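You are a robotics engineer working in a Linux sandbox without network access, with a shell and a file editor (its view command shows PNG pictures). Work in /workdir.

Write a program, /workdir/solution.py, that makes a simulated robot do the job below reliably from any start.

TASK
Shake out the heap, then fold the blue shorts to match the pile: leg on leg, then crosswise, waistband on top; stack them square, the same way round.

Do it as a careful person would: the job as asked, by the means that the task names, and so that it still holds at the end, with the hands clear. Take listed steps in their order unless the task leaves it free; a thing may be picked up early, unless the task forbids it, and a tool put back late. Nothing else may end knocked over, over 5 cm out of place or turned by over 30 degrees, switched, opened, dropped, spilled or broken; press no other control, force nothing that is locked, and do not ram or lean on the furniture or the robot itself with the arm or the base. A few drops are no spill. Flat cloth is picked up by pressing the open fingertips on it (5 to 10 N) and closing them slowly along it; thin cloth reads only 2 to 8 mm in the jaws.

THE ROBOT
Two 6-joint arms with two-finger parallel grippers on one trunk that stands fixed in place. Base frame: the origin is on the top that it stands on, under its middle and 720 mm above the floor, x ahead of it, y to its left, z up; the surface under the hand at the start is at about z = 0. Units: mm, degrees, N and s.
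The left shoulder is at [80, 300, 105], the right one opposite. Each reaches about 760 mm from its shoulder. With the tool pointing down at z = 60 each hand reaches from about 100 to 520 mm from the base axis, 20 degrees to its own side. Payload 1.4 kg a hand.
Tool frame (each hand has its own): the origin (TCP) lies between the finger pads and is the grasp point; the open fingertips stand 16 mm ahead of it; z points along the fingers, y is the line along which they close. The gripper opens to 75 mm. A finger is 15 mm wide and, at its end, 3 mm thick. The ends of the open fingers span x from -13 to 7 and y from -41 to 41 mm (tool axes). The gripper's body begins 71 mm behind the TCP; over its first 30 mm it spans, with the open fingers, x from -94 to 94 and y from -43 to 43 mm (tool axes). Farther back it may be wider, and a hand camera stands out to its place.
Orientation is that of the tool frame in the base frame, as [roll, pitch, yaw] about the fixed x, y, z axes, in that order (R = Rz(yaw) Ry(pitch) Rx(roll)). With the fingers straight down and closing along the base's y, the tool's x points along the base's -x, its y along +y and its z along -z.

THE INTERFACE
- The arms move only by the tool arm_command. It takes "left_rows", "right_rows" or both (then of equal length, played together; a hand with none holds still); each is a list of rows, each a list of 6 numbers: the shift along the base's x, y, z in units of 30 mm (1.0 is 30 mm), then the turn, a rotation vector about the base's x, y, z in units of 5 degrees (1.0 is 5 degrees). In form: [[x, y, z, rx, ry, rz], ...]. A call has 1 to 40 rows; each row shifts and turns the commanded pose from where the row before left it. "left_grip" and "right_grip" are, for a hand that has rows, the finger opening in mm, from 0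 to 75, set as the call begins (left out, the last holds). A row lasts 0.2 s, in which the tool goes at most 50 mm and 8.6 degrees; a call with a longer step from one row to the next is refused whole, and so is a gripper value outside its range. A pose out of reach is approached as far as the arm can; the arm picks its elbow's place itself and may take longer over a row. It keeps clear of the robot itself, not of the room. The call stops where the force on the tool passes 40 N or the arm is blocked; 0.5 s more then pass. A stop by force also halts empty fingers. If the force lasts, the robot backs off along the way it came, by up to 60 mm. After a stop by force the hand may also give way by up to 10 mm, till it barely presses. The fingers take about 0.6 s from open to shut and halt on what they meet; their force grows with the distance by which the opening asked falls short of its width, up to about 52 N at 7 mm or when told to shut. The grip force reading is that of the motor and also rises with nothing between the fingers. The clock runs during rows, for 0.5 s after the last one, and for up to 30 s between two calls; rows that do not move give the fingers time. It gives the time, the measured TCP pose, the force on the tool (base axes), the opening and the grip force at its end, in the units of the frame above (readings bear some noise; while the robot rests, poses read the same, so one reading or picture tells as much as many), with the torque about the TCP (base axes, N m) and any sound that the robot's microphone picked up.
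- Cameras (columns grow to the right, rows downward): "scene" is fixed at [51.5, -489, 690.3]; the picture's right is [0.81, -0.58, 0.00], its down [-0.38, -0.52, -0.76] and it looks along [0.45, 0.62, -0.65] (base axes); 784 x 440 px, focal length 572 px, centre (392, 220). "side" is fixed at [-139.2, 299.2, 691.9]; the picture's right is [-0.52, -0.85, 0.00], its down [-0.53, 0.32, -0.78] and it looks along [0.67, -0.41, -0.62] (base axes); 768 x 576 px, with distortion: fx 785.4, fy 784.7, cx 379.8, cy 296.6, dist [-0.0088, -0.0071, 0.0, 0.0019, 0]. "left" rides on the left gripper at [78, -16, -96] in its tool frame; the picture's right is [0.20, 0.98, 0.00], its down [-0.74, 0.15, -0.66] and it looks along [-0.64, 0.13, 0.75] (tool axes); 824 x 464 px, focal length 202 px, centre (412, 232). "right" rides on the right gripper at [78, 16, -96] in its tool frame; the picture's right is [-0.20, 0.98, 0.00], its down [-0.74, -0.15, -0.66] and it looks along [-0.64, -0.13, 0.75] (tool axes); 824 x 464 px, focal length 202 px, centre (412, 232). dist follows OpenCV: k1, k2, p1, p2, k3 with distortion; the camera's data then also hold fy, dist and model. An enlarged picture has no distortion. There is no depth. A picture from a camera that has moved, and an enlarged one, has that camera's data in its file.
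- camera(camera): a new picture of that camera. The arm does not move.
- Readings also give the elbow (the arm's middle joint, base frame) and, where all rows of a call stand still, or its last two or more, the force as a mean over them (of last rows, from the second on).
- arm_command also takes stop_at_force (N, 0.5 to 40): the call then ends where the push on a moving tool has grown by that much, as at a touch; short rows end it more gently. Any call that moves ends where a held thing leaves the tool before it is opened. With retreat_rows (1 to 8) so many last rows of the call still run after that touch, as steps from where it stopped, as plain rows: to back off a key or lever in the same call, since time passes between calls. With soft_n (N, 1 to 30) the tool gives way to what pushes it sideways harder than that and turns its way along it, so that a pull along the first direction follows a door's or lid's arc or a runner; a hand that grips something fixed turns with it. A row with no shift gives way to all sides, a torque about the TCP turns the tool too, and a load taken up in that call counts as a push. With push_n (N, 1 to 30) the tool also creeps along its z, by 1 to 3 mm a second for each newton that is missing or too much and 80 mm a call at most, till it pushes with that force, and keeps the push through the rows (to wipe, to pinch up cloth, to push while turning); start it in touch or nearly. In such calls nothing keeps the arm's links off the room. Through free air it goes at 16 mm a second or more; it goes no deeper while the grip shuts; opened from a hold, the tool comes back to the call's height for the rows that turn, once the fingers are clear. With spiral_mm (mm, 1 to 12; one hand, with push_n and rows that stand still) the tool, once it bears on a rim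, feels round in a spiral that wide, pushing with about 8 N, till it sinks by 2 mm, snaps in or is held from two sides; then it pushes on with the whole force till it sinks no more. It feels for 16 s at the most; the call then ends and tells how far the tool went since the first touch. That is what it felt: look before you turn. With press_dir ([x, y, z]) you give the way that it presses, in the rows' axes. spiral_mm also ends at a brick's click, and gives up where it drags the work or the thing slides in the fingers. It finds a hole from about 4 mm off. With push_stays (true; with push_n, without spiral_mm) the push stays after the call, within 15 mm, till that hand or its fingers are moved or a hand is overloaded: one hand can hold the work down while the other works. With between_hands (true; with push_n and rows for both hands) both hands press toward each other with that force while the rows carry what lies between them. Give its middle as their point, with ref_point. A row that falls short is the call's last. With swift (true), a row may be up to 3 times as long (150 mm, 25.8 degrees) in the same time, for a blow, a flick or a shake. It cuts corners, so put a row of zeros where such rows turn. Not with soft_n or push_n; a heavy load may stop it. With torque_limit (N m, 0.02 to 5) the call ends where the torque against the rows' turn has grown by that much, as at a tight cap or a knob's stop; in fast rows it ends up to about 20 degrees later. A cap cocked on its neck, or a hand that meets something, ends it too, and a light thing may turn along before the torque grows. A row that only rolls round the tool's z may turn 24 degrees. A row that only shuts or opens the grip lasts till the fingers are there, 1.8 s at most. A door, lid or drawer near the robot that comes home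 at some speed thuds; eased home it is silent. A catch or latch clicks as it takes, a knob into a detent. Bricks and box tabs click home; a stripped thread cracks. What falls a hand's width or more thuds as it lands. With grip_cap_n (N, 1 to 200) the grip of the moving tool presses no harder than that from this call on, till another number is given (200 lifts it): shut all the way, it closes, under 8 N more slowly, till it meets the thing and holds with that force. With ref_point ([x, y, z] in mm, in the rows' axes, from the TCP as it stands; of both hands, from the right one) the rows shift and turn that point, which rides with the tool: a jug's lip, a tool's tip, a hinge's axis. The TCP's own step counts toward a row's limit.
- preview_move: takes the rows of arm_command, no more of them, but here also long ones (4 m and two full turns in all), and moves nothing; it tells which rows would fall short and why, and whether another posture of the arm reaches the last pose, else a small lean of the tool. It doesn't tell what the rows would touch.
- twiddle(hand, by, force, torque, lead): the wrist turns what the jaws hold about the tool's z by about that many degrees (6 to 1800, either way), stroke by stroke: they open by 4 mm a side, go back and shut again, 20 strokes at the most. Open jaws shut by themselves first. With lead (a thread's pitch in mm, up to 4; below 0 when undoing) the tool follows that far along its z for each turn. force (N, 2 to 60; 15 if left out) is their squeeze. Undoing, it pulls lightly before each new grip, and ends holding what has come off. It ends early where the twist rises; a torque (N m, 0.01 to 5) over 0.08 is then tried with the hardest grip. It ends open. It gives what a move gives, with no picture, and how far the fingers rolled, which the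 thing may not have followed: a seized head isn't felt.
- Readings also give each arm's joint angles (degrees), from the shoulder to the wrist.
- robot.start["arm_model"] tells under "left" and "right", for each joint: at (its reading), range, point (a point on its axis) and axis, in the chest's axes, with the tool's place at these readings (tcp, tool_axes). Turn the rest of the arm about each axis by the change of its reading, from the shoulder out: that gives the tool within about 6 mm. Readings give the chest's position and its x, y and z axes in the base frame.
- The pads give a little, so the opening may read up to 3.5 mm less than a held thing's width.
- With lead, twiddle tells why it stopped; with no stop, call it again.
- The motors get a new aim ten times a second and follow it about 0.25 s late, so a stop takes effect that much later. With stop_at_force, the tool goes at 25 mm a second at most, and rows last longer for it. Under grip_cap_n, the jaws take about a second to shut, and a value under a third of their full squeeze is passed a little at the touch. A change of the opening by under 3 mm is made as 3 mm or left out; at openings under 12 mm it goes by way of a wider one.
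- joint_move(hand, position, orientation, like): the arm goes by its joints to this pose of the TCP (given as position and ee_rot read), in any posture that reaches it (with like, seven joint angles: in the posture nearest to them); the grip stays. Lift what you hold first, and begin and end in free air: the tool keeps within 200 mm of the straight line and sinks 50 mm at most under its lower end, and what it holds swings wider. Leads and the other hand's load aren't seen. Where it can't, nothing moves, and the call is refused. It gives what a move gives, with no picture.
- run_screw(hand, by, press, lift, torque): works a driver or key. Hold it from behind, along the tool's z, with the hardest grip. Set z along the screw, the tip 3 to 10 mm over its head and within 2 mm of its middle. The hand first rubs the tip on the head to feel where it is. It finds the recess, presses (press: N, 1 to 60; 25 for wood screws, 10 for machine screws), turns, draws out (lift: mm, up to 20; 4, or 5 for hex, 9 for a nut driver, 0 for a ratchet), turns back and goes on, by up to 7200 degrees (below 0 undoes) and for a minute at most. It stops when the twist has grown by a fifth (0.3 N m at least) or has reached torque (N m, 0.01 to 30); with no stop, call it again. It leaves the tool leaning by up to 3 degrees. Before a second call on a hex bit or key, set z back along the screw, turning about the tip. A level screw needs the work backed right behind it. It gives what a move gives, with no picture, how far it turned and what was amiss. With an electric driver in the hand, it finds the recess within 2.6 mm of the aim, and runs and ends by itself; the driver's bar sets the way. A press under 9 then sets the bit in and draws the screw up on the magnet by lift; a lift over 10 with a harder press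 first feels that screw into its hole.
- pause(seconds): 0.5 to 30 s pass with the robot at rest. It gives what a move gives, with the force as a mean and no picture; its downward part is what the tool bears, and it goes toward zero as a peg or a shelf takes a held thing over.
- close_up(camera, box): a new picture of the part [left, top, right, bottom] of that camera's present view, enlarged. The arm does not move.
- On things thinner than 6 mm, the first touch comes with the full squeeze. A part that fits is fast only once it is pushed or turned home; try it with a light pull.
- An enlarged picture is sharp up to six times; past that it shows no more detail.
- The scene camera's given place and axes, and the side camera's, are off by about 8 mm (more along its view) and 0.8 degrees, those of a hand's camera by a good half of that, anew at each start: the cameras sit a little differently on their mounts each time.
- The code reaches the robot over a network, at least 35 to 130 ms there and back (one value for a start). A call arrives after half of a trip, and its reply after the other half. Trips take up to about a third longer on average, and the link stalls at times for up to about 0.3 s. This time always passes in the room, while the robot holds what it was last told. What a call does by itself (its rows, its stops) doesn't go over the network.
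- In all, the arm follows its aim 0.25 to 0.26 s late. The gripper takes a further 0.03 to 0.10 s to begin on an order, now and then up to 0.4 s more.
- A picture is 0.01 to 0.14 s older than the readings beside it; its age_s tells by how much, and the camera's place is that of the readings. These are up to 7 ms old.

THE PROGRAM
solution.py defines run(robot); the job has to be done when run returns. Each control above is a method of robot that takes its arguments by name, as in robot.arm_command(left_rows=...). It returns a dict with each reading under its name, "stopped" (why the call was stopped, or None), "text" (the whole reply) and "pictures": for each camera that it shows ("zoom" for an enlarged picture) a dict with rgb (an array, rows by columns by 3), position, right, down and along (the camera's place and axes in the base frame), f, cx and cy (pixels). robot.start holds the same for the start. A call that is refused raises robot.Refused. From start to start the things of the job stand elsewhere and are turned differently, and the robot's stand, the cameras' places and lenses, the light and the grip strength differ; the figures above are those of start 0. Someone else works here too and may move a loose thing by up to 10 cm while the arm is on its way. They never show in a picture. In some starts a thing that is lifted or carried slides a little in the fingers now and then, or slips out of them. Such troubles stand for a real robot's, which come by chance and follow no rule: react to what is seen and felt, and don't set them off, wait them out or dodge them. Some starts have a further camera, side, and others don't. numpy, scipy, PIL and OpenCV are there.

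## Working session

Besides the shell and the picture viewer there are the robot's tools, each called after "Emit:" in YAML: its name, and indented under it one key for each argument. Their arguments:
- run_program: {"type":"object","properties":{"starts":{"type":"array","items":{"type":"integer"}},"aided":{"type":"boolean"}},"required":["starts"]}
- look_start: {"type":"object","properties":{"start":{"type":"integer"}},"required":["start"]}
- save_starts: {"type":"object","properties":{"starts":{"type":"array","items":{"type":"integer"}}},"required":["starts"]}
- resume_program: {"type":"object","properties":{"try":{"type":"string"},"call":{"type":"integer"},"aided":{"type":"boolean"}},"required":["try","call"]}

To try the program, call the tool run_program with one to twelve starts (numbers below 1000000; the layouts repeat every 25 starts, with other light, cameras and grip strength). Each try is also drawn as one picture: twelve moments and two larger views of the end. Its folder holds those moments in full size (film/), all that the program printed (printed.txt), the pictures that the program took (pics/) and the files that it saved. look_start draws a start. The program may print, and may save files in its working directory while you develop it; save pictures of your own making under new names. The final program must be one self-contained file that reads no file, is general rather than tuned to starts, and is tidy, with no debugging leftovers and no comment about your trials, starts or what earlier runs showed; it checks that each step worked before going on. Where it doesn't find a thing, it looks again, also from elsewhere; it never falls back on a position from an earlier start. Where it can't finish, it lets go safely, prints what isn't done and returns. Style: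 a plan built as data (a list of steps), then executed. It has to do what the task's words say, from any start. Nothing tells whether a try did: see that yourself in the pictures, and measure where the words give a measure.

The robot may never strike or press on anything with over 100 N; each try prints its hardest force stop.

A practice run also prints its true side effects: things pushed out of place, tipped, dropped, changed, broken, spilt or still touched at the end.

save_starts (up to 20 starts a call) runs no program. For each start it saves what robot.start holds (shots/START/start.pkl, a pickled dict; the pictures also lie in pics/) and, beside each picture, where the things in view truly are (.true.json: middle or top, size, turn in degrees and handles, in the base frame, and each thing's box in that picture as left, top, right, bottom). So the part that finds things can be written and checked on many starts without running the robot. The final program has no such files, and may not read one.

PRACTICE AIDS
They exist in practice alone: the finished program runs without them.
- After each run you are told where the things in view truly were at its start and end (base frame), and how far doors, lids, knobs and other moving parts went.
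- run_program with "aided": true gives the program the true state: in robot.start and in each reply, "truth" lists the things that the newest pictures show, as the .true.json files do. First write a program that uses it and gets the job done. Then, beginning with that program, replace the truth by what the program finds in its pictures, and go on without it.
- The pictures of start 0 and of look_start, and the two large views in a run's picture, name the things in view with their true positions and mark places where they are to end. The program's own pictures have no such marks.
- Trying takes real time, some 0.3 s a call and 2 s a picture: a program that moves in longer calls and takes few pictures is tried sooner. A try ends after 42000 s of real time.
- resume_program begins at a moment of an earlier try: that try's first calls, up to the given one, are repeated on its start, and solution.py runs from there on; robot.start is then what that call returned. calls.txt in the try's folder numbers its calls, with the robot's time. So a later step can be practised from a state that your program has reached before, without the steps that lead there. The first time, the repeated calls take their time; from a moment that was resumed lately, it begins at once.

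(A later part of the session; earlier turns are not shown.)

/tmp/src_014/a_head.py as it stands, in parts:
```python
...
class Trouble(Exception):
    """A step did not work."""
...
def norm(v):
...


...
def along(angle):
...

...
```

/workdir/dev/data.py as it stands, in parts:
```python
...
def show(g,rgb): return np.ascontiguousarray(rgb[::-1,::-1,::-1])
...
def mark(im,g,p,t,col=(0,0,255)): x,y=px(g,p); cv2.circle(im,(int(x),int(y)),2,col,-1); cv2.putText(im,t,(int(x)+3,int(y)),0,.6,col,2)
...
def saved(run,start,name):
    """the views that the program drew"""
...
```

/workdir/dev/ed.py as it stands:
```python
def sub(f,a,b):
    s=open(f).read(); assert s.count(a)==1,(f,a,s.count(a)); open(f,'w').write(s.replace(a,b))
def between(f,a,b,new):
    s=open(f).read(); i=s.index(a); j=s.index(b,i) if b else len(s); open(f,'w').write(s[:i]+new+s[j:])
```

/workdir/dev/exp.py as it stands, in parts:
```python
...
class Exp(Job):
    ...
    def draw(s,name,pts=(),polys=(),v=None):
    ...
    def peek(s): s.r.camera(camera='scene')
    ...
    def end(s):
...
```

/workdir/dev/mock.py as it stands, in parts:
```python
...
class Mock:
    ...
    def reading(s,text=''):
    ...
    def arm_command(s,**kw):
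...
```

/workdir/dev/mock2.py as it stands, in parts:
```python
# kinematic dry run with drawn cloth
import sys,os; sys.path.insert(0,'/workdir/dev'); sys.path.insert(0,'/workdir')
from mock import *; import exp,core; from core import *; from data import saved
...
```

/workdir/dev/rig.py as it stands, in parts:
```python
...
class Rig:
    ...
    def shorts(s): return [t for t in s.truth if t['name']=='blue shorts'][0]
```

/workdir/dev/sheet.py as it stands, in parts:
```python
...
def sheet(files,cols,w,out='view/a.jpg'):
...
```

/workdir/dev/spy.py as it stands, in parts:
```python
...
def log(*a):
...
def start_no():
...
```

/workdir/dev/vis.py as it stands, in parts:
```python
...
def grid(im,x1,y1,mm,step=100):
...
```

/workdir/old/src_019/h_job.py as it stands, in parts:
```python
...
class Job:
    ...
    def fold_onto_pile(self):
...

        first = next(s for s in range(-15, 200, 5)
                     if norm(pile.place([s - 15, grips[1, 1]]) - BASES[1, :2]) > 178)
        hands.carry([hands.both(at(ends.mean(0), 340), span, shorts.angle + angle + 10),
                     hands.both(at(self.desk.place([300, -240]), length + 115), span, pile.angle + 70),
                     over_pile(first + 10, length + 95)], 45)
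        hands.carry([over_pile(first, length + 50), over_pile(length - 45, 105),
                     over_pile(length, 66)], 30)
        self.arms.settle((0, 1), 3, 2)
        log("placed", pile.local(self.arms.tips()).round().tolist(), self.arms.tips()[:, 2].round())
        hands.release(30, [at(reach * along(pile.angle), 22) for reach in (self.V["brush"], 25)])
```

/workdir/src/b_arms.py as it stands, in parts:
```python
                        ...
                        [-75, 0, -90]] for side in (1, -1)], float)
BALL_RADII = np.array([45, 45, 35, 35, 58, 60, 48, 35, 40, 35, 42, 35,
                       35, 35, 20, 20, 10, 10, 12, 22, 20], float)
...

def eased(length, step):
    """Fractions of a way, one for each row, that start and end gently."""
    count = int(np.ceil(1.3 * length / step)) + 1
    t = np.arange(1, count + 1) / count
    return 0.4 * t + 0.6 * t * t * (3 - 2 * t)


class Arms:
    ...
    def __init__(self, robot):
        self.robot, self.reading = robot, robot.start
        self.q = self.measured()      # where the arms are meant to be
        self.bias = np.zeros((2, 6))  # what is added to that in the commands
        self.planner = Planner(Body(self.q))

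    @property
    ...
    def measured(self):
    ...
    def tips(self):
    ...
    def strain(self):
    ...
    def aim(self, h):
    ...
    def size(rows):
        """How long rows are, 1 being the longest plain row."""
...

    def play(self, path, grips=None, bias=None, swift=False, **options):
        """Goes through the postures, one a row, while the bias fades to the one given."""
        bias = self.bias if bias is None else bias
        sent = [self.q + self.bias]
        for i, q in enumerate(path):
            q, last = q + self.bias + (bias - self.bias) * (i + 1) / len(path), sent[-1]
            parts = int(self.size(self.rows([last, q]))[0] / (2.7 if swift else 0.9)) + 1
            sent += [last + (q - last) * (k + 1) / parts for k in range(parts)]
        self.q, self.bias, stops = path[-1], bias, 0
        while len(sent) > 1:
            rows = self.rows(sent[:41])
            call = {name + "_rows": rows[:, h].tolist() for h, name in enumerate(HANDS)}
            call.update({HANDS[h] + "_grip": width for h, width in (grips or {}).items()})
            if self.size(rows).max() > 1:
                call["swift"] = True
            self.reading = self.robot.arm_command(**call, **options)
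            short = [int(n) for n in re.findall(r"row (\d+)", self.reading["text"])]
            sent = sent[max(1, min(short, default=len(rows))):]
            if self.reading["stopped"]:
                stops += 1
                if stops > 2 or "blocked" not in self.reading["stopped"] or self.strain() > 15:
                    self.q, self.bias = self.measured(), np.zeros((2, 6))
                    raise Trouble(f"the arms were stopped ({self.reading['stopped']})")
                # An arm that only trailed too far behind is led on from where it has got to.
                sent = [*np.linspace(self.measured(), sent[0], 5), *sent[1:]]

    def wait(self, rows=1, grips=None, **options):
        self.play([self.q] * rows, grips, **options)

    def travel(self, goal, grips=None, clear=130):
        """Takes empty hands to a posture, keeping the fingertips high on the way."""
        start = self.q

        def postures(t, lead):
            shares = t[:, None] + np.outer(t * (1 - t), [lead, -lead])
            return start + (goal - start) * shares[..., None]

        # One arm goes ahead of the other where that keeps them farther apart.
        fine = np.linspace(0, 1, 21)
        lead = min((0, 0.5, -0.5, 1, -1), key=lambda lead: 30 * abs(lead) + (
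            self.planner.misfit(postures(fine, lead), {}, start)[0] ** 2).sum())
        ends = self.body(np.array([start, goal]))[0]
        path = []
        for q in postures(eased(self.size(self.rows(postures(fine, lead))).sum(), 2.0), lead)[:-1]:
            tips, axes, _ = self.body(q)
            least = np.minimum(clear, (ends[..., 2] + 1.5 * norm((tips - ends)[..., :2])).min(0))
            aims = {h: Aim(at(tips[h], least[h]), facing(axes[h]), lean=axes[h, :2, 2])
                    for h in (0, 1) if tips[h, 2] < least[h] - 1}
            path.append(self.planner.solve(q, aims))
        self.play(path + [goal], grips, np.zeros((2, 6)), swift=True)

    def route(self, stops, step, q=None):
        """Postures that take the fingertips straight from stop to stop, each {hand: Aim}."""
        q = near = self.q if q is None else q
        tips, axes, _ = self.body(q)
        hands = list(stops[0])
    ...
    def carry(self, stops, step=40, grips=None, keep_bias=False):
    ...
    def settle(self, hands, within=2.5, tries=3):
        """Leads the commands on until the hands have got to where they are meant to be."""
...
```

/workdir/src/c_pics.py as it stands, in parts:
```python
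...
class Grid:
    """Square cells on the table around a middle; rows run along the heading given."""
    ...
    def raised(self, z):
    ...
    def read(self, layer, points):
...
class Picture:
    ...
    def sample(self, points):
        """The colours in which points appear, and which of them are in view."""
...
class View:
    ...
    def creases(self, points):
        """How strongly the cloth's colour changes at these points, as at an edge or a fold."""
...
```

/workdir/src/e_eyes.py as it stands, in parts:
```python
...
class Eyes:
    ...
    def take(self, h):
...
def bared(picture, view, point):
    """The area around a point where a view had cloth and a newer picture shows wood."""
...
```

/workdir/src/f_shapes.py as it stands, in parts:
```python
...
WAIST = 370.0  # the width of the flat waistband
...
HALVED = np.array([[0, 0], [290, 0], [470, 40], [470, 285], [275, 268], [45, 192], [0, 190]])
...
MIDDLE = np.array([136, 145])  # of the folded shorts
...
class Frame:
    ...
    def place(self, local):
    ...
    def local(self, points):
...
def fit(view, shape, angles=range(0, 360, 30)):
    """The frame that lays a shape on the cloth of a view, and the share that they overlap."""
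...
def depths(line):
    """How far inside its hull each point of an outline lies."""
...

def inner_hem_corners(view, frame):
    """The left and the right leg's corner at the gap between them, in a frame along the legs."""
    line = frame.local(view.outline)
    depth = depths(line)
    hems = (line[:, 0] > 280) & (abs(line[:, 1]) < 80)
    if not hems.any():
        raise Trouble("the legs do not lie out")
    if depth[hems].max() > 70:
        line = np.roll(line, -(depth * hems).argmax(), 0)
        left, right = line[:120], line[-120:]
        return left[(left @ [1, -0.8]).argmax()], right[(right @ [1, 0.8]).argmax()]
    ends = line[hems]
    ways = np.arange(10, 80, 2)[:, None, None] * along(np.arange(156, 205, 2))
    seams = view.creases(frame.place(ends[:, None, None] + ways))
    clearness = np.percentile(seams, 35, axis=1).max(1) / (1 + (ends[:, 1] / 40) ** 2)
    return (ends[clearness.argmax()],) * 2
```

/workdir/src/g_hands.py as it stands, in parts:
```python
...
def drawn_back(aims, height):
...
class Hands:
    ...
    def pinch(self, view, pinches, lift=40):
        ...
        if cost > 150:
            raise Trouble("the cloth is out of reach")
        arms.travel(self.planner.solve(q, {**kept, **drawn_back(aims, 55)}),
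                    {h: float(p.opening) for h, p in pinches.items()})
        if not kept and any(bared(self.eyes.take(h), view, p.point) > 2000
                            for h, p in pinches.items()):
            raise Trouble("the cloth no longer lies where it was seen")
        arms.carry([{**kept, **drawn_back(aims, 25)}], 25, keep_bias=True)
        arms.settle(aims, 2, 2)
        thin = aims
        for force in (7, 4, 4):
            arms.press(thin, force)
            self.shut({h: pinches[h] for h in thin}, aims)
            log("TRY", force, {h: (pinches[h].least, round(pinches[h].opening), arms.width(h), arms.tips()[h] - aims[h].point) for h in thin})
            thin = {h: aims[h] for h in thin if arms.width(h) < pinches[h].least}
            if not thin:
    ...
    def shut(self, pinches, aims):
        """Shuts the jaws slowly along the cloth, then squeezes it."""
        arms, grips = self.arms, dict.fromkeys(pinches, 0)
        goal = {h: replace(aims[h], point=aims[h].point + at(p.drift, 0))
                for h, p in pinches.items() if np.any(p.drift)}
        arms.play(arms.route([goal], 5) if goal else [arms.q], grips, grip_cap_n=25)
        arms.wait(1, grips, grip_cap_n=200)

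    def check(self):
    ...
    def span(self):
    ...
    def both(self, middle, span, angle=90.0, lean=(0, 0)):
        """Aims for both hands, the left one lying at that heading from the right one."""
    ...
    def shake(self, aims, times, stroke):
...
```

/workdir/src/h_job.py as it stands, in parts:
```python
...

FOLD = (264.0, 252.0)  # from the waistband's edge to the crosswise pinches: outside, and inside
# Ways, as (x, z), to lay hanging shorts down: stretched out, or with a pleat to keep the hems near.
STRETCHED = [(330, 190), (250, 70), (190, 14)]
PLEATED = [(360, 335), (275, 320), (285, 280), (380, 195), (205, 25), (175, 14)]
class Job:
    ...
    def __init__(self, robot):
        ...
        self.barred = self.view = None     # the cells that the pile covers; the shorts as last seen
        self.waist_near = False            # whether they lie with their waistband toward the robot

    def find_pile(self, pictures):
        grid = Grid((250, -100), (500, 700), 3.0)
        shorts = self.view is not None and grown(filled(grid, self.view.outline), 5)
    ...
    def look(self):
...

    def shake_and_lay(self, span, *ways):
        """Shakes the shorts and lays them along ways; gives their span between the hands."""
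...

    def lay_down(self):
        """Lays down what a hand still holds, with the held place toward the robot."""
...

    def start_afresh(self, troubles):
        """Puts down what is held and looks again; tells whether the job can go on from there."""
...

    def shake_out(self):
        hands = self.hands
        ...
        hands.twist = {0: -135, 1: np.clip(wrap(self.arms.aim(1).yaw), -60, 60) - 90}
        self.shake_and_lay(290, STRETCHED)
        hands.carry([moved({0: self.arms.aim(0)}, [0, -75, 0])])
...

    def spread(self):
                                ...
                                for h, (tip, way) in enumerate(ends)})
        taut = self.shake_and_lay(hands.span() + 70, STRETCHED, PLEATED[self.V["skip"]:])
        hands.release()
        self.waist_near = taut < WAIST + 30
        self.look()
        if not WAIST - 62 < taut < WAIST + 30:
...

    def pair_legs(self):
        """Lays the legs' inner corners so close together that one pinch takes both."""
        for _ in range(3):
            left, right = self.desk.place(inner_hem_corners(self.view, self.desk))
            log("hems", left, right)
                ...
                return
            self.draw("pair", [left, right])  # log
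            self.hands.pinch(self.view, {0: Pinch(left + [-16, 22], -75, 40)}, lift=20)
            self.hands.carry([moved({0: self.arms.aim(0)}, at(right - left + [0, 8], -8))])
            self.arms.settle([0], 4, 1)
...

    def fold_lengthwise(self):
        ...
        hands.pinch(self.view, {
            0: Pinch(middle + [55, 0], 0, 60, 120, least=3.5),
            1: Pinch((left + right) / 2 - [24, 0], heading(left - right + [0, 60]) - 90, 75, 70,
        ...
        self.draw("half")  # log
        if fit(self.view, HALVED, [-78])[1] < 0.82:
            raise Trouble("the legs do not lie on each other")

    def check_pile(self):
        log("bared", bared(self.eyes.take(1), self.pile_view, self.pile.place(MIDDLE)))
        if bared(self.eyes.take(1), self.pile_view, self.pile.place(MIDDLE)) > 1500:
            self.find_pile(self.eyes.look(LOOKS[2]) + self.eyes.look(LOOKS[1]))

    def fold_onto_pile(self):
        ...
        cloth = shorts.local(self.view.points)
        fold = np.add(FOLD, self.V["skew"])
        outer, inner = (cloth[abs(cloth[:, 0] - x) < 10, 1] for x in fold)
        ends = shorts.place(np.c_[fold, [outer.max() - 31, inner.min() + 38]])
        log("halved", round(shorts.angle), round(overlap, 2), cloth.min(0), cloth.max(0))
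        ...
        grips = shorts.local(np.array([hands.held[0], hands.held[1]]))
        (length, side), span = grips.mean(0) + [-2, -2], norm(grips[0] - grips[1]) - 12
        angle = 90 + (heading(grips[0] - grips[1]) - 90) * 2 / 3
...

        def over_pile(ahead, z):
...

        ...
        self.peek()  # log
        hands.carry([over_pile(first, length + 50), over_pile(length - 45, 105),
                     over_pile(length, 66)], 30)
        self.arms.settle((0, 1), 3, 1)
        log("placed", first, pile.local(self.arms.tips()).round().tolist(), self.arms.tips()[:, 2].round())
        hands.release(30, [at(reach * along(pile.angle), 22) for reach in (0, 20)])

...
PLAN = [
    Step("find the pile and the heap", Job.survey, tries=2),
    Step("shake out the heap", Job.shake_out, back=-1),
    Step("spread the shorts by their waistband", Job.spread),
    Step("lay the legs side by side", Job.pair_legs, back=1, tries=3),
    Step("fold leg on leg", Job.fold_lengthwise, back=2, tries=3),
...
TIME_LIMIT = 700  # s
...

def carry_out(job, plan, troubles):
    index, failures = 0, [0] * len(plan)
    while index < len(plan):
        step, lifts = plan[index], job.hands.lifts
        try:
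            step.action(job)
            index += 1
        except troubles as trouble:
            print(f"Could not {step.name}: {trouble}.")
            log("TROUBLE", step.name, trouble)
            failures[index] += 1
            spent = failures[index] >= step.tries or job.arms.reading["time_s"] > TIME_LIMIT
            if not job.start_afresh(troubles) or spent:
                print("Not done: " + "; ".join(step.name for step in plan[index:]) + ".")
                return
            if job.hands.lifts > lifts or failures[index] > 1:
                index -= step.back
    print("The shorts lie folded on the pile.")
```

```bash
cd /workdir && cat > dev/t.py <<'E'
from ed import *
A='src/b_arms.py'; G='src/g_hands.py'; H='src/h_job.py'; F='src/f_shapes.py'
sub(A,"35, 40, 35, 42, 35,","35, 40, 35, 50, 35,")
sub(A,"""        self.bias = np.zeros((2, 6))  # what is added to that in the commands
""","""        self.bias = np.zeros((2, 6))  # what is added to that in the commands
        self.sent = self.measured()   # where the commands stand
""")
between(A,"    def play(self","    def wait(self",'''    def play(self, path, grips=None, bias=None, swift=False, **options):
        """Goes through the postures, one a row, while the bias fades to the one given."""
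        bias = self.bias if bias is None else bias
        ahead = list(path + np.linspace(self.bias, bias, len(path) + 1)[1:])
        options.update({HANDS[h] + "_grip": width for h, width in (grips or {}).items()})
        self.q, self.bias, stops = path[-1], bias, 0
        while ahead:
            way, goals = [self.sent], [0]
            for i, q in enumerate(ahead):
                parts = int(self.size(self.rows([way[-1], q]))[0] / (2.7 if swift else 0.9)) + 1
                way += list(np.linspace(way[-1], q, parts + 1)[1:])
                goals += [i] * parts
            reached = goals[self.send(way[:41], options)]
            if not self.reading["stopped"]:
                ahead = ahead[reached + 1:]
                continue
            # An arm that only trailed too far behind is led on from where it has got to.
            self.sent, ahead, swift, stops = self.measured(), ahead[reached:], False, stops + 1
            if stops > 2 or "blocked" not in self.reading["stopped"] or self.strain() > 15:
                self.q, self.bias = self.measured(), np.zeros((2, 6))
                raise Trouble(f"the arms were stopped ({self.reading['stopped']})")

    def send(self, way, options):
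        """Makes one call of a way; gives the number of rows that it ran."""
        rows = self.rows(way)
        call = {name + "_rows": rows[:, h].tolist() for h, name in enumerate(HANDS)}
        if self.size(rows).max() > 1:
            call["swift"] = True
        self.reading = self.robot.arm_command(**call, **options)
        misses = SHORTFALL.findall(self.reading["text"])
        count = min((int(miss[1]) for miss in misses), default=len(rows))
        self.sent = way[count].copy()
        lag = norm(self.rows([self.sent, self.measured()]).reshape(2, 2, 3)).sum(1)
        for name, _, mm, degrees in misses:
            h, short = HANDS.index(name), float(mm) / 30 + float(degrees) / 5
            self.sent[h] += (self.measured() - self.sent)[h] * short / max(short, lag[h], 1e-6)
        return count

''')
sub(A,"""def eased(length""","""SHORTFALL = re.compile(r"(left|right) hand .*?row (\\d+).*?short by ([\\d.]+) mm and ([\\d.]+) deg")


def eased(length""")
sub(A,"""        self.play(path + [goal], grips, np.zeros((2, 6)), swift=True)
""","""        self.play(path + [goal], grips, np.zeros((2, 6)), swift=True)
        adrift = abs(self.measured() - goal).max(1) > 6
        if adrift.any():
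            self.sent[adrift] = self.measured()[adrift]
            self.wait()
""")
sub(G,'''        """Shuts the jaws slowly along the cloth, then squeezes it."""
        arms, grips = self.arms, dict.fromkeys(pinches, 0)
''','''        """Shuts the jaws along the cloth; under a cap they do so slowly."""
        arms, grips = self.arms, dict.fromkeys(pinches, 0)
''')
sub(G,"""grips, grip_cap_n=25)
        arms.wait(1, grips, grip_cap_n=200)
""","""grips, grip_cap_n=70)
        arms.wait(1, grip_cap_n=200)
""")
sub(G,"""        arms.settle(aims, 2, 2)
""","""        arms.settle(aims, 2, 2)
        if any(norm(arms.tips()[h] - aim.point) > 20 for h, aim in drawn_back(aims, 25).items()):
            raise Trouble("a hand did not get to the cloth")
""")
between(F,"def inner_hem_corners",None,'''def inner_hem_corners(view, frame, join):
    """The left and the right leg's corner at the gap between them, in a frame along the legs.

    Where no gap shows, both are the end of the clearest crease near the side that join gives.
    """
    line = frame.local(view.outline)
    hems = (line[:, 0] > 280) & (abs(line[:, 1]) < 80)
    if not hems.any():
        raise Trouble("the legs do not lie out")
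    gap = np.roll(line, -(depths(line) * hems).argmax(), 0)
    left, right = gap[:120], gap[-120:]
    left, right = left[(left @ [1, -0.8]).argmax()], right[(right @ [1, 0.8]).argmax()]
    if min(left[0], right[0]) > gap[0, 0] + 60:
        return left, right
    ends = line[hems]
    ways = np.arange(10, 80, 2)[:, None, None] * along(np.arange(156, 205, 2))
    seams = view.creases(frame.place(ends[:, None, None] + ways))
    clearness = np.percentile(seams, 35, axis=1).max(1) / (1 + ((ends[:, 1] - join) / 40) ** 2)
    return (ends[clearness.argmax()],) * 2


''')
between(H,"    def shake_and_lay","    def lay_down",'''    def hang(self, span):
        """Holds the shorts up and draws them taut; gives their span between the hands."""
        hands, y = self.hands, self.desk.origin[1]
        hands.carry([hands.both([330, self.arms.tips()[:, 1].mean(), 300],
                                (hands.span() + span) / 2), hands.both([400, y, 560], span)], 60)
        while hands.span() > span - 25 and span < 560:
            span += 40
            hands.carry([hands.both([400, y, 560], span)])
        return span

    def shake_and_lay(self, span, shakes, way):
        """Shakes the hanging shorts and lays them along a way; gives their span."""
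        hands, y = self.hands, self.desk.origin[1]
        hands.shake(hands.both([400, y, 560], span), shakes, (50, 0, -90))
        taut = hands.span()
        log("span", round(span), round(taut))
        hands.carry([hands.both([x, y, z], taut + 12) for x, z in [(620, 470), (480, 380), *way]], 45)
        return taut

''')
sub(H,"self.shake_and_lay(290, STRETCHED)","self.shake_and_lay(self.hang(290), 3, STRETCHED)")
sub(H,"""        taut = self.shake_and_lay(hands.span() + 70, STRETCHED, PLEATED[self.V["skip"]:])
""","""        span = self.hang(hands.span() + 70)
        self.shake_and_lay(span, 3, STRETCHED)
        self.peek()  # log
        taut = self.shake_and_lay(self.hang(span), 2, PLEATED)
""")
sub(H,"""        self.waist_near = taut < WAIST + 30
""","""        self.waist_near, self.join = taut < WAIST + 30, 0.0
""")
sub(H,"""toward the robot

    def find_pile""","""toward the robot
        self.join = 0.0                    # how far to the left their legs should meet

    def find_pile""")
between(H,"        for _ in range(3):\n            left, right","            self.draw(\"pair\"",'''        for most in (34, 44, 54):
            left, right = self.desk.place(inner_hem_corners(self.view, self.desk, self.join))
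            log("hems", left, right)
            if abs(left - right)[0] < 20 and norm(left - right) < most:
                return
            self.join = self.desk.local(right)[1]
''')
sub(H,"at(right - left + [0, 8], -8)","at(right - left + [0, 13], -8)")
sub(H,"inner_hem_corners(self.view, self.desk))","inner_hem_corners(self.view, self.desk, self.join))")
sub(H,"middle + [55, 0], 0, 60,","middle + [52, 0], 0, 60,")
sub(H,"""        if fit(self.view, HALVED, [-78])[1] < 0.82:""","""        log("overlap", fit(self.view, HALVED, [-78])[1])
        if fit(self.view, HALVED, [-78])[1] < 0.855:""")
between(H,'        log("bared"',"            self.find_pile(self.eyes.look(LOOKS[2])",'''        if bared(self.eyes.take(1), self.pile_view, self.pile.place(MIDDLE)) > 400:
''')
sub(H,"""        fold = np.add(FOLD, self.V["skew"])
        outer, inner = (cloth[abs(cloth[:, 0] - x) < 10, 1] for x in fold)
        ends = shorts.place(np.c_[fold,""","""        outer, inner = (cloth[abs(cloth[:, 0] - x) < 10, 1] for x in FOLD)
        ends = shorts.place(np.c_[FOLD,""")
sub(H,"FOLD = (264.0, 252.0)","FOLD = (263.0, 253.0)")
sub(H,"norm(grips[0] - grips[1]) - 12","norm(grips[0] - grips[1]) - 5")
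sub(H,"""        hands.carry([over_pile(first, length + 50), over_pile(length - 45, 105),
                     over_pile(length, 66)], 30)
        self.arms.settle((0, 1), 3, 1)
""","""        way = [(first, length + 50), (length - 45, 105), (length, 66)]
        if self.V["plumb"]: way = [(first, length + 50), (first + 5, length - 10), (first + 75, length - 40), (length - 30, 105), (length, 66)]  # log
        hands.carry([over_pile(*stop) for stop in way], 30)
        self.arms.settle((0, 1), 3, 2)
""")
sub(H,"""        self.arms.settle((0, 1), 3, 2)
""","""        self.arms.settle((0, 1), 3, 2)
        self.view = None
""")
E
python3 dev/t.py && cat > dev/m.py <<'E'
from data import *; from sheet import sheet
ims=[]
for d in sorted(glob.glob('/workdir/runs/020_*')):
    s=int(d.split('start')[1])
    for v in sorted(saved('020',s,'pair')+saved('020',s,'MI'),key=lambda v:v.n):
        desk=Frame(v.grid.middle-[400,0],0); c=desk.place(inner_hem_corners(v,desk,0))
        g=Grid(desk.place([420,0]),(150,150),1.5); p=v.pictures[1]; im=show(g,p.sample(g.raised(3))[0])
        for q,t in zip(c,'lr'): mark(im,g,q,'')
        cv2.putText(im,f'{s} #{v.n}',(3,14),0,.45,(0,255,255),1); ims.append(im)
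sheet(ims,8,190); print(len(ims))
E
python3 dev/m.py
```

```text
23
```

View /workdir/view/a.jpg

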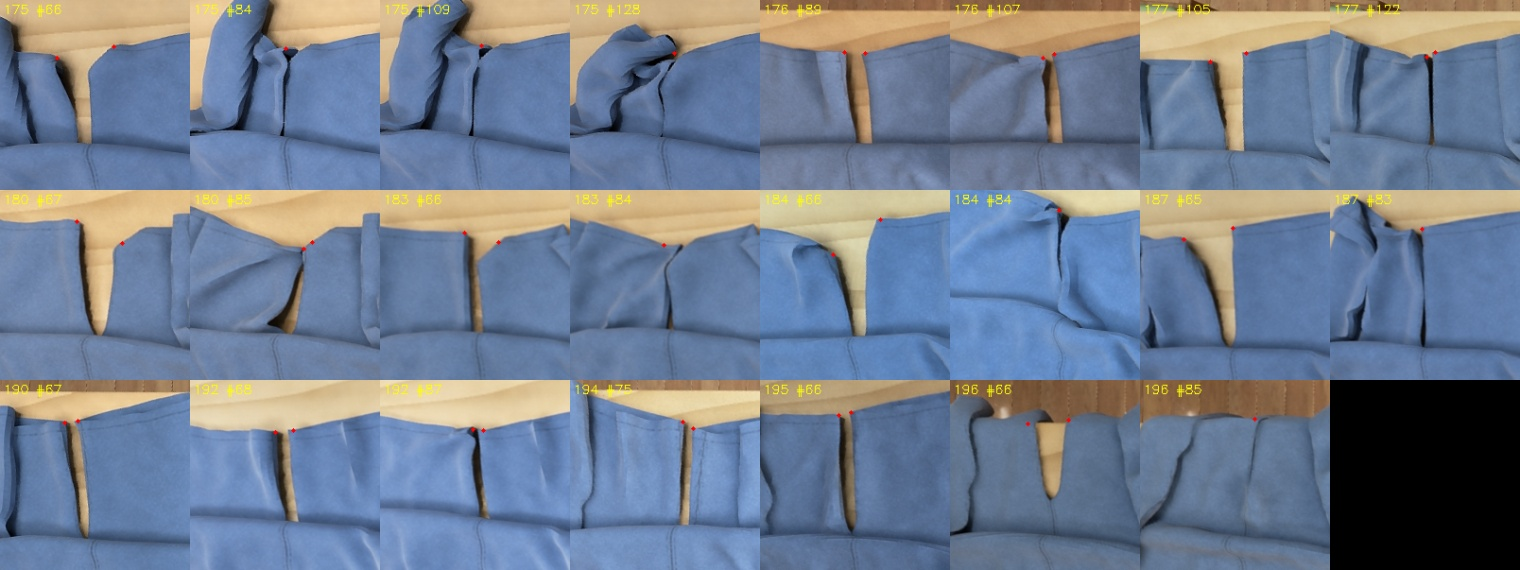

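```bash
cd /workdir && cat > dev/t.py <<'E'
from ed import *
A='src/b_arms.py'; G='src/g_hands.py'; H='src/h_job.py'; F='src/f_shapes.py'
sub(H,"""        self.arms.settle((0, 1), 3, 2)
        self.view = None
""","""        self.arms.settle((0, 1), 3, 2)
""")
between(H,"    def start_afresh","    def shake_out",'''    def let_go(self, troubles):
        """Frees the hands, as gently as it can; tells whether it could."""
        for way in (self.lay_down, self.hands.release, self.hands.release):
            try:
                way()
                return True
            except troubles as trouble:
                print(f"Could not put the shorts down: {trouble}.")
        return False

    def look_again(self):
        if self.view is not None and not np.allclose(self.arms.q, LOOKS[0]):
            self.look()

''')
between(H,"def carry_out",None,'''def carry_out(job, plan, troubles):
    index, failed, failures = 0, False, [0] * len(plan)
    while index < len(plan):
        step, lifts = plan[index], job.hands.lifts
        try:
            if failed:
                job.look_again()
            step.action(job)
            index, failed = index + 1, False
        except troubles as trouble:
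            print(f"Could not {step.name}: {trouble}.")
            log("TROUBLE", step.name, trouble)
            failed, failures[index] = True, failures[index] + 1
            spent = failures[index] >= step.tries or job.arms.reading["time_s"] > TIME_LIMIT
            if not job.let_go(troubles) or spent:
                print("Not done: " + "; ".join(step.name for step in plan[index:]) + ".")
                return
            if job.hands.lifts > lifts or failures[index] > 1:
                index -= step.back
    print("The shorts lie folded on the pile.")
''')
E
python3 dev/t.py && cat > solution.py <<'E'
import sys; sys.path.insert(0,'/workdir/dev')
from exp import *
STARTS=[200,202,203,204,206,207,210,211,214,216,218,223]
def run(robot):
    k=STARTS.index(start_no()); j=Exp(robot)
    j.V=dict(plumb=k%3>0,first=-50); log('VARIANT',j.V)
    carry_out(j,PLAN,(Trouble,robot.Refused))
    if 'placed' in open('log.txt').read(): j.end()
E
sh dev/mk.sh 200 202 207 218 2>&1 | cut -c1-200 | head -40
```

```text
The shorts lie folded on the pile.
== 200
pinch 11.4 [[-31.0, 35.0, 84.0, 39.0, -10.0, -25.0], [65.0, 23.0, 103.0, 37.0, 27.0, 58.0]] {0: (array([474.,  71.,   0.]), 0, -3), 1: (array([276.,  46.,   0.]), 0, 3)}
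The shorts lie folded on the pile.
== 202
#65 t=126.0 real=7 cpu=0.30 27 {'swift': True} L[206. 283.  30.]  w4/0 R[277. -84.  28.]  w4/0 n[174 125   0]  fault 0.0 jump 29 q [[-32, -22, 146, 55, -10, 47], [49, -10, 142, 25, 22, 105]]
pinch 11.0 [[-29.0, 33.0, 87.0, 38.0, -10.0, -24.0], [66.0, 26.0, 100.0, 39.0, 28.0, 59.0]] {0: (array([472.,  86.,   0.]), 0, -3), 1: (array([274.,  61.,   0.]), 0, 4)}
The shorts lie folded on the pile.
== 207
pinch 14.0 [[-38.0, 44.0, 68.0, 52.0, -11.0, -35.0], [61.0, 12.0, 117.0, 37.0, 21.0, 55.0]] {0: (array([452.,   9.,   0.]), 0, -2), 1: (array([254., -16.,   0.]), 0, 3)}
The shorts lie folded on the pile.
== 218
pinch 6.1 [[-54.0, -16.0, 144.0, 35.0, -20.0, -48.0], [52.0, 66.0, 30.0, 60.0, 22.0, 40.0]] {0: (array([217., 139.,   0.]), 0, -2), 1: (array([449., 138.,   0.]), 0, 8)}
pinch 10.5 [[-28.0, 31.0, 91.0, 37.0, -10.0, -24.0], [68.0, 28.0, 96.0, 42.0, 27.0, 61.0]] {0: (array([464.,  98.,   0.]), 0, -3), 1: (array([266.,  73.,   0.]), 0, 3)}
```

Emit:
run_program:
  starts: [200,202,203,204,206,207,210,211,214,216,218,223]
  aided: true

```text
start 200: the program ran to its end; ended at 220 s after 136 calls; force stops 0; side effects: none; picture: runs/024_start200/film.png
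truly, at the start (base frame, mm): blue shorts middle [412.0, 127.0, 34.0], its own corners (two of the hem, then the upper outer ends) [[454.0, 108.0, 1.0], [472.0, 237.0, 1.0], [370.0, 257.0, 5.0], [314.0, 117.0, 2.0]], the middle of its top edge [407.0, 205.0, 1.0], 18% lying open; folded shorts middle [438.0, -299.0, 34.0], turned 93.0 degrees; folded shorts middle [457.0, -297.0, 18.0], turned 91.0 degrees; clothes board middle [443.0, -302.0, 5.0], turned 92.0 degrees
truly, at the end (base frame, mm): blue shorts middle [460.0, -320.0, 57.0], its own corners (two of the hem, then the upper outer ends) [[399.0, -183.0, 52.0], [424.0, -227.0, 44.0], [321.0, -267.0, 71.0], [309.0, -319.0, 61.0]], the middle of its top edge [349.0, -389.0, 52.0], 26% lying open; folded shorts middle [439.0, -299.0, 34.0], turned 93.0 degrees; table gas stove middle [80.0, -720.0, 50.0], turned -90.0 degrees; folded shorts middle [458.0, -297.0, 18.0], turned 91.0 degrees; clothes board middle [443.0, -302.0, 5.0], turned 92.0 degrees; clay pot middle [450.0, -780.0, 43.0], turned 90.0 degrees
The shorts lie folded on the pile.

start 202: the program ran to its end; ended at 269 s after 182 calls; force stops 0; side effects: none; picture: runs/024_start202/film.png
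truly, at the start (base frame, mm): blue shorts middle [334.0, 230.0, 34.0], its own corners (two of the hem, then the upper outer ends) [[379.0, 217.0, 1.0], [376.0, 347.0, 1.0], [272.0, 351.0, 5.0], [239.0, 205.0, 2.0]], the middle of its top edge [317.0, 306.0, 1.0], 18% lying open; folded shorts middle [357.0, -284.0, 34.0], turned 90.0 degrees; folded shorts middle [376.0, -281.0, 18.0], turned 88.0 degrees; clothes board middle [361.0, -287.0, 5.0], turned 89.0 degrees; clay pot middle [350.0, -680.0, 43.0], turned 90.0 degrees
truly, at the end (base frame, mm): blue shorts middle [371.0, -298.0, 54.0], its own corners (two of the hem, then the upper outer ends) [[282.0, -142.0, 43.0], [340.0, -194.0, 43.0], [228.0, -256.0, 81.0], [230.0, -249.0, 56.0]], the middle of its top edge [239.0, -415.0, 55.0], 29% lying open; clay pot middle [350.0, -680.0, 43.0], turned 90.0 degrees; folded shorts middle [357.0, -284.0, 34.0], turned 90.0 degrees; folded shorts middle [376.0, -281.0, 18.0], turned 88.0 degrees; clothes board middle [361.0, -287.0, 5.0], turned 89.0 degrees; table gas stove middle [-20.0, -620.0, 50.0], turned -90.0 degrees
Could not shake out the heap: the jaws did not catch all of the cloth.
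The shorts lie folded on the pile.

start 203: the program ran to its end; ended at 217 s after 136 calls; force stops 0; side effects: none; picture: runs/024_start203/film.png
truly, at the start (base frame, mm): blue shorts middle [431.0, 189.0, 34.0], its own corners (two of the hem, then the upper outer ends) [[478.0, 188.0, 1.0], [443.0, 313.0, 1.0], [342.0, 291.0, 5.0], [345.0, 141.0, 2.0]], the middle of its top edge [396.0, 259.0, 1.0], 18% lying open; folded shorts middle [391.0, -302.0, 34.0], turned 87.0 degrees; folded shorts middle [411.0, -306.0, 18.0], turned 84.0 degrees; clothes board middle [395.0, -306.0, 5.0], turned 85.0 degrees; clay pot middle [400.0, -730.0, 43.0], turned 90.0 degrees
truly, at the end (base frame, mm): blue shorts middle [409.0, -323.0, 56.0], its own corners (two of the hem, then the upper outer ends) [[332.0, -196.0, 47.0], [371.0, -199.0, 44.0], [283.0, -275.0, 93.0], [276.0, -253.0, 54.0]], the middle of its top edge [267.0, -432.0, 51.0], 27% lying open; clay pot middle [400.0, -730.0, 43.0], turned 90.0 degrees; folded shorts middle [391.0, -302.0, 34.0], turned 87.0 degrees; table gas stove middle [30.0, -670.0, 50.0], turned -90.0 degrees; folded shorts middle [411.0, -306.0, 18.0], turned 84.0 degrees; clothes board middle [395.0, -306.0, 5.0], turned 85.0 degrees; table gas stove cartridge cover middle [22.0, -790.0, 92.0], turned to -0.0 degrees (shut 0.0, open 110.0)
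truly, parts that move: table gas stove cartridge cover turns from 0 (shut) to 110 (open) degrees: -0 at the start, -0 to -0 on the way, -0 at the end
The shorts lie folded on the pile.

start 204: the program ran to its end; ended at 102 s after 73 calls; force stops 0; side effects: none; picture: runs/024_start204/film.png
truly, at the start (base frame, mm): blue shorts middle [409.0, 94.0, 34.0], its own corners (two of the hem, then the upper outer ends) [[453.0, 77.0, 1.0], [462.0, 207.0, 1.0], [358.0, 220.0, 5.0], [313.0, 77.0, 2.0]], the middle of its top edge [399.0, 171.0, 1.0], 18% lying open; folded shorts middle [433.0, -359.0, 34.0], turned 89.0 degrees; folded shorts middle [453.0, -360.0, 18.0], turned 86.0 degrees; clothes board middle [437.0, -363.0, 5.0], turned 88.0 degrees
truly, at the end (base frame, mm): blue shorts middle [394.0, 48.0, 11.0], its own corners (two of the hem, then the upper outer ends) [[566.0, -93.0, 1.0], [617.0, 198.0, 4.0], [218.0, 203.0, 4.0], [186.0, -90.0, 2.0]], the middle of its top edge [194.0, 64.0, 1.0], 61% lying open; clothes board middle [437.0, -363.0, 5.0], turned 88.0 degrees; folded shorts middle [433.0, -359.0, 34.0], turned 89.0 degrees; folded shorts middle [453.0, -360.0, 18.0], turned 86.0 degrees
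Could not spread the shorts by their waistband: the cloth no longer lies where it was seen.
Could not spread the shorts by their waistband: the cloth no longer lies where it was seen.
Could not spread the shorts by their waistband: the cloth no longer lies where it was seen.
Could not spread the shorts by their waistband: the cloth no longer lies where it was seen.
Not done: spread the shorts by their waistband; lay the legs side by side; fold leg on leg; see where the pile is; fold crosswise onto the pile; have the stack square.

start 206: the program ran to its end; ended at 263 s after 140 calls; force stops 0; side effects: none; picture: runs/024_start206/film.png
truly, at the start (base frame, mm): blue shorts middle [399.0, 113.0, 34.0], its own corners (two of the hem, then the upper outer ends) [[440.0, 91.0, 1.0], [467.0, 218.0, 1.0], [367.0, 246.0, 5.0], [301.0, 111.0, 2.0]], the middle of its top edge [401.0, 191.0, 1.0], 18% lying open; folded shorts middle [441.0, -354.0, 34.0], turned 97.0 degrees; folded shorts middle [459.0, -355.0, 18.0], turned 94.0 degrees; clothes board middle [446.0, -358.0, 5.0], turned 96.0 degrees
truly, at the end (base frame, mm): blue shorts middle [313.0, 82.0, 13.0], its own corners (two of the hem, then the upper outer ends) [[504.0, -28.0, 5.0], [464.0, 244.0, 2.0], [173.0, 204.0, 13.0], [169.0, -84.0, 12.0]], the middle of its top edge [165.0, 99.0, 2.0], 49% lying open; folded shorts middle [441.0, -354.0, 34.0], turned 97.0 degrees; folded shorts middle [459.0, -355.0, 18.0], turned 94.0 degrees; clothes board middle [446.0, -358.0, 5.0], turned 96.0 degrees
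Could not spread the shorts by their waistband: the hands did not hold the two ends of the waistband.
Could not spread the shorts by their waistband: the hands did not hold the two ends of the waistband.
Could not spread the shorts by their waistband: the hands did not hold the two ends of the waistband.
Could not spread the shorts by their waistband: the hands did not hold the two ends of the waistband.
Not done: spread the shorts by their waistband; lay the legs side by side; fold leg on leg; see where the pile is; fold crosswise onto the pile; have the stack square.

start 207: the program ran to its end; ended at 221 s after 137 calls; force stops 0; side effects: none; picture: runs/024_start207/film.png
truly, at the start (base frame, mm): blue shorts middle [342.0, 94.0, 34.0], its own corners (two of the hem, then the upper outer ends) [[389.0, 92.0, 1.0], [355.0, 218.0, 1.0], [253.0, 197.0, 5.0], [256.0, 47.0, 2.0]], the middle of its top edge [308.0, 164.0, 1.0], 18% lying open; folded shorts middle [338.0, -361.0, 34.0], turned 94.0 degrees; folded shorts middle [357.0, -360.0, 18.0], turned 91.0 degrees; clothes board middle [342.0, -365.0, 5.0], turned 92.0 degrees
truly, at the end (base frame, mm): blue shorts middle [359.0, -380.0, 54.0], its own corners (two of the hem, then the upper outer ends) [[268.0, -253.0, 44.0], [315.0, -317.0, 43.0], [220.0, -337.0, 81.0], [212.0, -346.0, 58.0]], the middle of its top edge [225.0, -499.0, 60.0], 28% lying open; folded shorts middle [338.0, -361.0, 34.0], turned 94.0 degrees; folded shorts middle [357.0, -360.0, 18.0], turned 91.0 degrees; clothes board middle [342.0, -365.0, 5.0], turned 92.0 degrees; clay pot middle [350.0, -780.0, 43.0], turned 90.0 degrees
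The shorts lie folded on the pile.

start 210: the program ran to its end; ended at 197 s after 119 calls; force stops 0; side effects: none; picture: runs/024_start210/film.png
truly, at the start (base frame, mm): blue shorts middle [437.0, 148.0, 34.0], its own corners (two of the hem, then the upper outer ends) [[476.0, 123.0, 1.0], [512.0, 248.0, 1.0], [414.0, 283.0, 5.0], [339.0, 153.0, 2.0]], the middle of its top edge [443.0, 226.0, 1.0], 18% lying open; folded shorts middle [450.0, -295.0, 34.0], turned 93.0 degrees; folded shorts middle [469.0, -293.0, 18.0], turned 90.0 degrees; clothes board middle [454.0, -298.0, 5.0], turned 92.0 degrees
truly, at the end (base frame, mm): blue shorts middle [468.0, -308.0, 54.0], its own corners (two of the hem, then the upper outer ends) [[393.0, -161.0, 45.0], [436.0, -194.0, 43.0], [325.0, -268.0, 85.0], [329.0, -282.0, 62.0]], the middle of its top edge [334.0, -434.0, 66.0], 28% lying open; table gas stove middle [80.0, -720.0, 50.0], turned -90.0 degrees; folded shorts middle [450.0, -295.0, 34.0], turned 93.0 degrees; folded shorts middle [469.0, -293.0, 18.0], turned 90.0 degrees; clothes board middle [454.0, -298.0, 5.0], turned 92.0 degrees; clay pot middle [450.0, -780.0, 43.0], turned 90.0 degrees
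The shorts lie folded on the pile.

start 211: the program ran to its end; ended at 227 s after 138 calls; force stops 0; side effects: none; picture: runs/024_start211/film.png
truly, at the start (base frame, mm): blue shorts middle [462.0, 167.0, 34.0], its own corners (two of the hem, then the upper outer ends) [[508.0, 167.0, 1.0], [471.0, 292.0, 1.0], [369.0, 267.0, 5.0], [377.0, 117.0, 2.0]], the middle of its top edge [425.0, 236.0, 1.0], 18% lying open; folded shorts middle [388.0, -271.0, 34.0], turned 94.0 degrees; folded shorts middle [407.0, -270.0, 18.0], turned 91.0 degrees; clothes board middle [393.0, -274.0, 5.0], turned 93.0 degrees; clay pot middle [400.0, -730.0, 43.0], turned 90.0 degrees
truly, at the end (base frame, mm): blue shorts middle [408.0, -285.0, 54.0], its own corners (two of the hem, then the upper outer ends) [[311.0, -125.0, 51.0], [357.0, -189.0, 44.0], [271.0, -269.0, 76.0], [268.0, -248.0, 53.0]], the middle of its top edge [306.0, -424.0, 48.0], 28% lying open; clay pot middle [400.0, -730.0, 43.0], turned 90.0 degrees; folded shorts middle [388.0, -271.0, 34.0], turned 94.0 degrees; folded shorts middle [407.0, -270.0, 18.0], turned 91.0 degrees; table gas stove middle [30.0, -670.0, 50.0], turned -90.0 degrees; clothes board middle [393.0, -274.0, 5.0], turned 93.0 degrees
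The shorts lie folded on the pile.

start 214: the program ran to its end; ended at 234 s after 138 calls; force stops 0; side effects: none; picture: runs/024_start214/film.png
truly, at the start (base frame, mm): blue shorts middle [396.0, 134.0, 34.0], its own corners (two of the hem, then the upper outer ends) [[442.0, 141.0, 1.0], [385.0, 258.0, 1.0], [289.0, 218.0, 5.0], [320.0, 72.0, 2.0]], the middle of its top edge [348.0, 196.0, 1.0], 18% lying open; folded shorts middle [346.0, -314.0, 34.0], turned 92.0 degrees; folded shorts middle [365.0, -311.0, 18.0], turned 89.0 degrees; clothes board middle [350.0, -318.0, 5.0], turned 90.0 degrees
truly, at the end (base frame, mm): blue shorts middle [364.0, -327.0, 53.0], its own corners (two of the hem, then the upper outer ends) [[288.0, -166.0, 44.0], [340.0, -217.0, 43.0], [218.0, -289.0, 73.0], [234.0, -270.0, 55.0]], the middle of its top edge [215.0, -441.0, 47.0], 29% lying open; folded shorts middle [346.0, -314.0, 34.0], turned 92.0 degrees; folded shorts middle [365.0, -311.0, 18.0], turned 89.0 degrees; clothes board middle [350.0, -318.0, 5.0], turned 90.0 degrees; clay pot middle [350.0, -780.0, 43.0], turned 90.0 degrees
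The shorts lie folded on the pile.

start 216: the program ran to its end; ended at 317 s after 209 calls; force stops 1, the hardest at 45 N; side effects: none; picture: runs/024_start216/film.png
truly, at the start (base frame, mm): blue shorts middle [384.0, 216.0, 34.0], its own corners (two of the hem, then the upper outer ends) [[428.0, 201.0, 1.0], [433.0, 331.0, 1.0], [329.0, 340.0, 5.0], [288.0, 196.0, 2.0]], the middle of its top edge [371.0, 293.0, 1.0], 18% lying open; folded shorts middle [394.0, -256.0, 34.0], turned 95.0 degrees; folded shorts middle [413.0, -255.0, 18.0], turned 92.0 degrees; clothes board middle [399.0, -259.0, 5.0], turned 93.0 degrees; clay pot middle [400.0, -730.0, 43.0], turned 90.0 degrees
truly, at the end (base frame, mm): blue shorts middle [355.0, 216.0, 13.0], its own corners (two of the hem, then the upper outer ends) [[311.0, -46.0, 1.0], [325.0, 322.0, 2.0], [314.0, 362.0, 29.0], [576.0, 251.0, 3.0]], the middle of its top edge [445.0, 334.0, 10.0], 49% lying open; folded shorts middle [394.0, -256.0, 34.0], turned 95.0 degrees; folded shorts middle [413.0, -255.0, 18.0], turned 92.0 degrees; clothes board middle [399.0, -259.0, 5.0], turned 93.0 degrees
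truly, parts that move: table gas stove cartridge cover turns from 0 (shut) to 110 (open) degrees: -0 at the start, -0 to -0 on the way, -0 at the end
Could not shake out the heap: a hand did not get to the cloth.
Could not shake out the heap: the jaws did not catch all of the cloth.
Could not spread the shorts by their waistband: the jaws did not catch all of the cloth.
Could not spread the shorts by their waistband: the arms were stopped (stopped in row 8 (left hand): the force on the tool passed its limit at 45 N (the readings are from after the stop); the commanded pose is now the measured one).
Could not spread the shorts by their waistband: the hands did not hold the two ends of the waistband.
Could not fold leg on leg: the legs do not lie on each other.
Could not spread the shorts by their waistband: the cloth is out of reach.
Not done: spread the shorts by their waistband; lay the legs side by side; fold leg on leg; see where the pile is; fold crosswise onto the pile; have the stack square.

start 218: the program ran to its end; ended at 214 s after 120 calls; force stops 0; side effects: none; picture: runs/024_start218/film.png
truly, at the start (base frame, mm): blue shorts middle [425.0, 208.0, 34.0], its own corners (two of the hem, then the upper outer ends) [[471.0, 199.0, 1.0], [456.0, 328.0, 1.0], [352.0, 322.0, 5.0], [333.0, 174.0, 2.0]], the middle of its top edge [401.0, 282.0, 1.0], 18% lying open; folded shorts middle [349.0, -272.0, 34.0], turned 94.0 degrees; clothes board middle [353.0, -276.0, 5.0], turned 93.0 degrees; clay pot middle [350.0, -680.0, 43.0], turned 90.0 degrees
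truly, at the end (base frame, mm): blue shorts middle [374.0, -290.0, 54.0], its own corners (two of the hem, then the upper outer ends) [[288.0, -142.0, 44.0], [339.0, -186.0, 44.0], [234.0, -262.0, 74.0], [224.0, -247.0, 63.0]], the middle of its top edge [244.0, -430.0, 53.0], 28% lying open; clay pot middle [350.0, -680.0, 43.0], turned 90.0 degrees; folded shorts middle [349.0, -272.0, 34.0], turned 94.0 degrees; folded shorts middle [368.0, -271.0, 18.0], turned 91.0 degrees; table gas stove middle [-20.0, -620.0, 50.0], turned -90.0 degrees; clothes board middle [354.0, -276.0, 5.0], turned 93.0 degrees
truly, parts that move: table gas stove cartridge cover turns from 0 (shut) to 110 (open) degrees: -0 at the start, -0 to -0 on the way, -0 at the end
The shorts lie folded on the pile.

start 223: the program ran to its end; ended at 235 s after 135 calls; force stops 0; side effects: none; picture: runs/024_start223/film.png
truly, at the start (base frame, mm): blue shorts middle [423.0, 211.0, 34.0], its own corners (two of the hem, then the upper outer ends) [[469.0, 217.0, 1.0], [414.0, 335.0, 1.0], [318.0, 297.0, 5.0], [347.0, 150.0, 2.0]], the middle of its top edge [377.0, 274.0, 1.0], 18% lying open; folded shorts middle [439.0, -284.0, 34.0], turned 90.0 degrees; folded shorts middle [459.0, -283.0, 18.0], turned 87.0 degrees; clothes board middle [443.0, -288.0, 5.0], turned 89.0 degrees; clay pot middle [450.0, -680.0, 43.0], turned 90.0 degrees; table gas stove middle [80.0, -620.0, 50.0], turned -90.0 degrees
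truly, at the end (base frame, mm): blue shorts middle [462.0, -307.0, 54.0], its own corners (two of the hem, then the upper outer ends) [[379.0, -172.0, 44.0], [416.0, -171.0, 44.0], [321.0, -267.0, 77.0], [322.0, -258.0, 48.0]], the middle of its top edge [318.0, -428.0, 57.0], 28% lying open; table gas stove middle [80.0, -620.0, 50.0], turned -90.0 degrees; clay pot middle [450.0, -680.0, 43.0], turned 90.0 degrees; table gas stove cartridge cover middle [72.0, -740.0, 92.0], turned to -0.0 degrees (shut 0.0, open 110.0); folded shorts middle [439.0, -284.0, 34.0], turned 90.0 degrees; folded shorts middle [459.0, -283.0, 18.0], turned 87.0 degrees; clothes board middle [443.0, -288.0, 5.0], turned 89.0 degrees
truly, parts that move: table gas stove cartridge cover turns from 0 (shut) to 110 (open) degrees: -0 at the start, -0 to -0 on the way, -0 at the end
The shorts lie folded on the pile.
```

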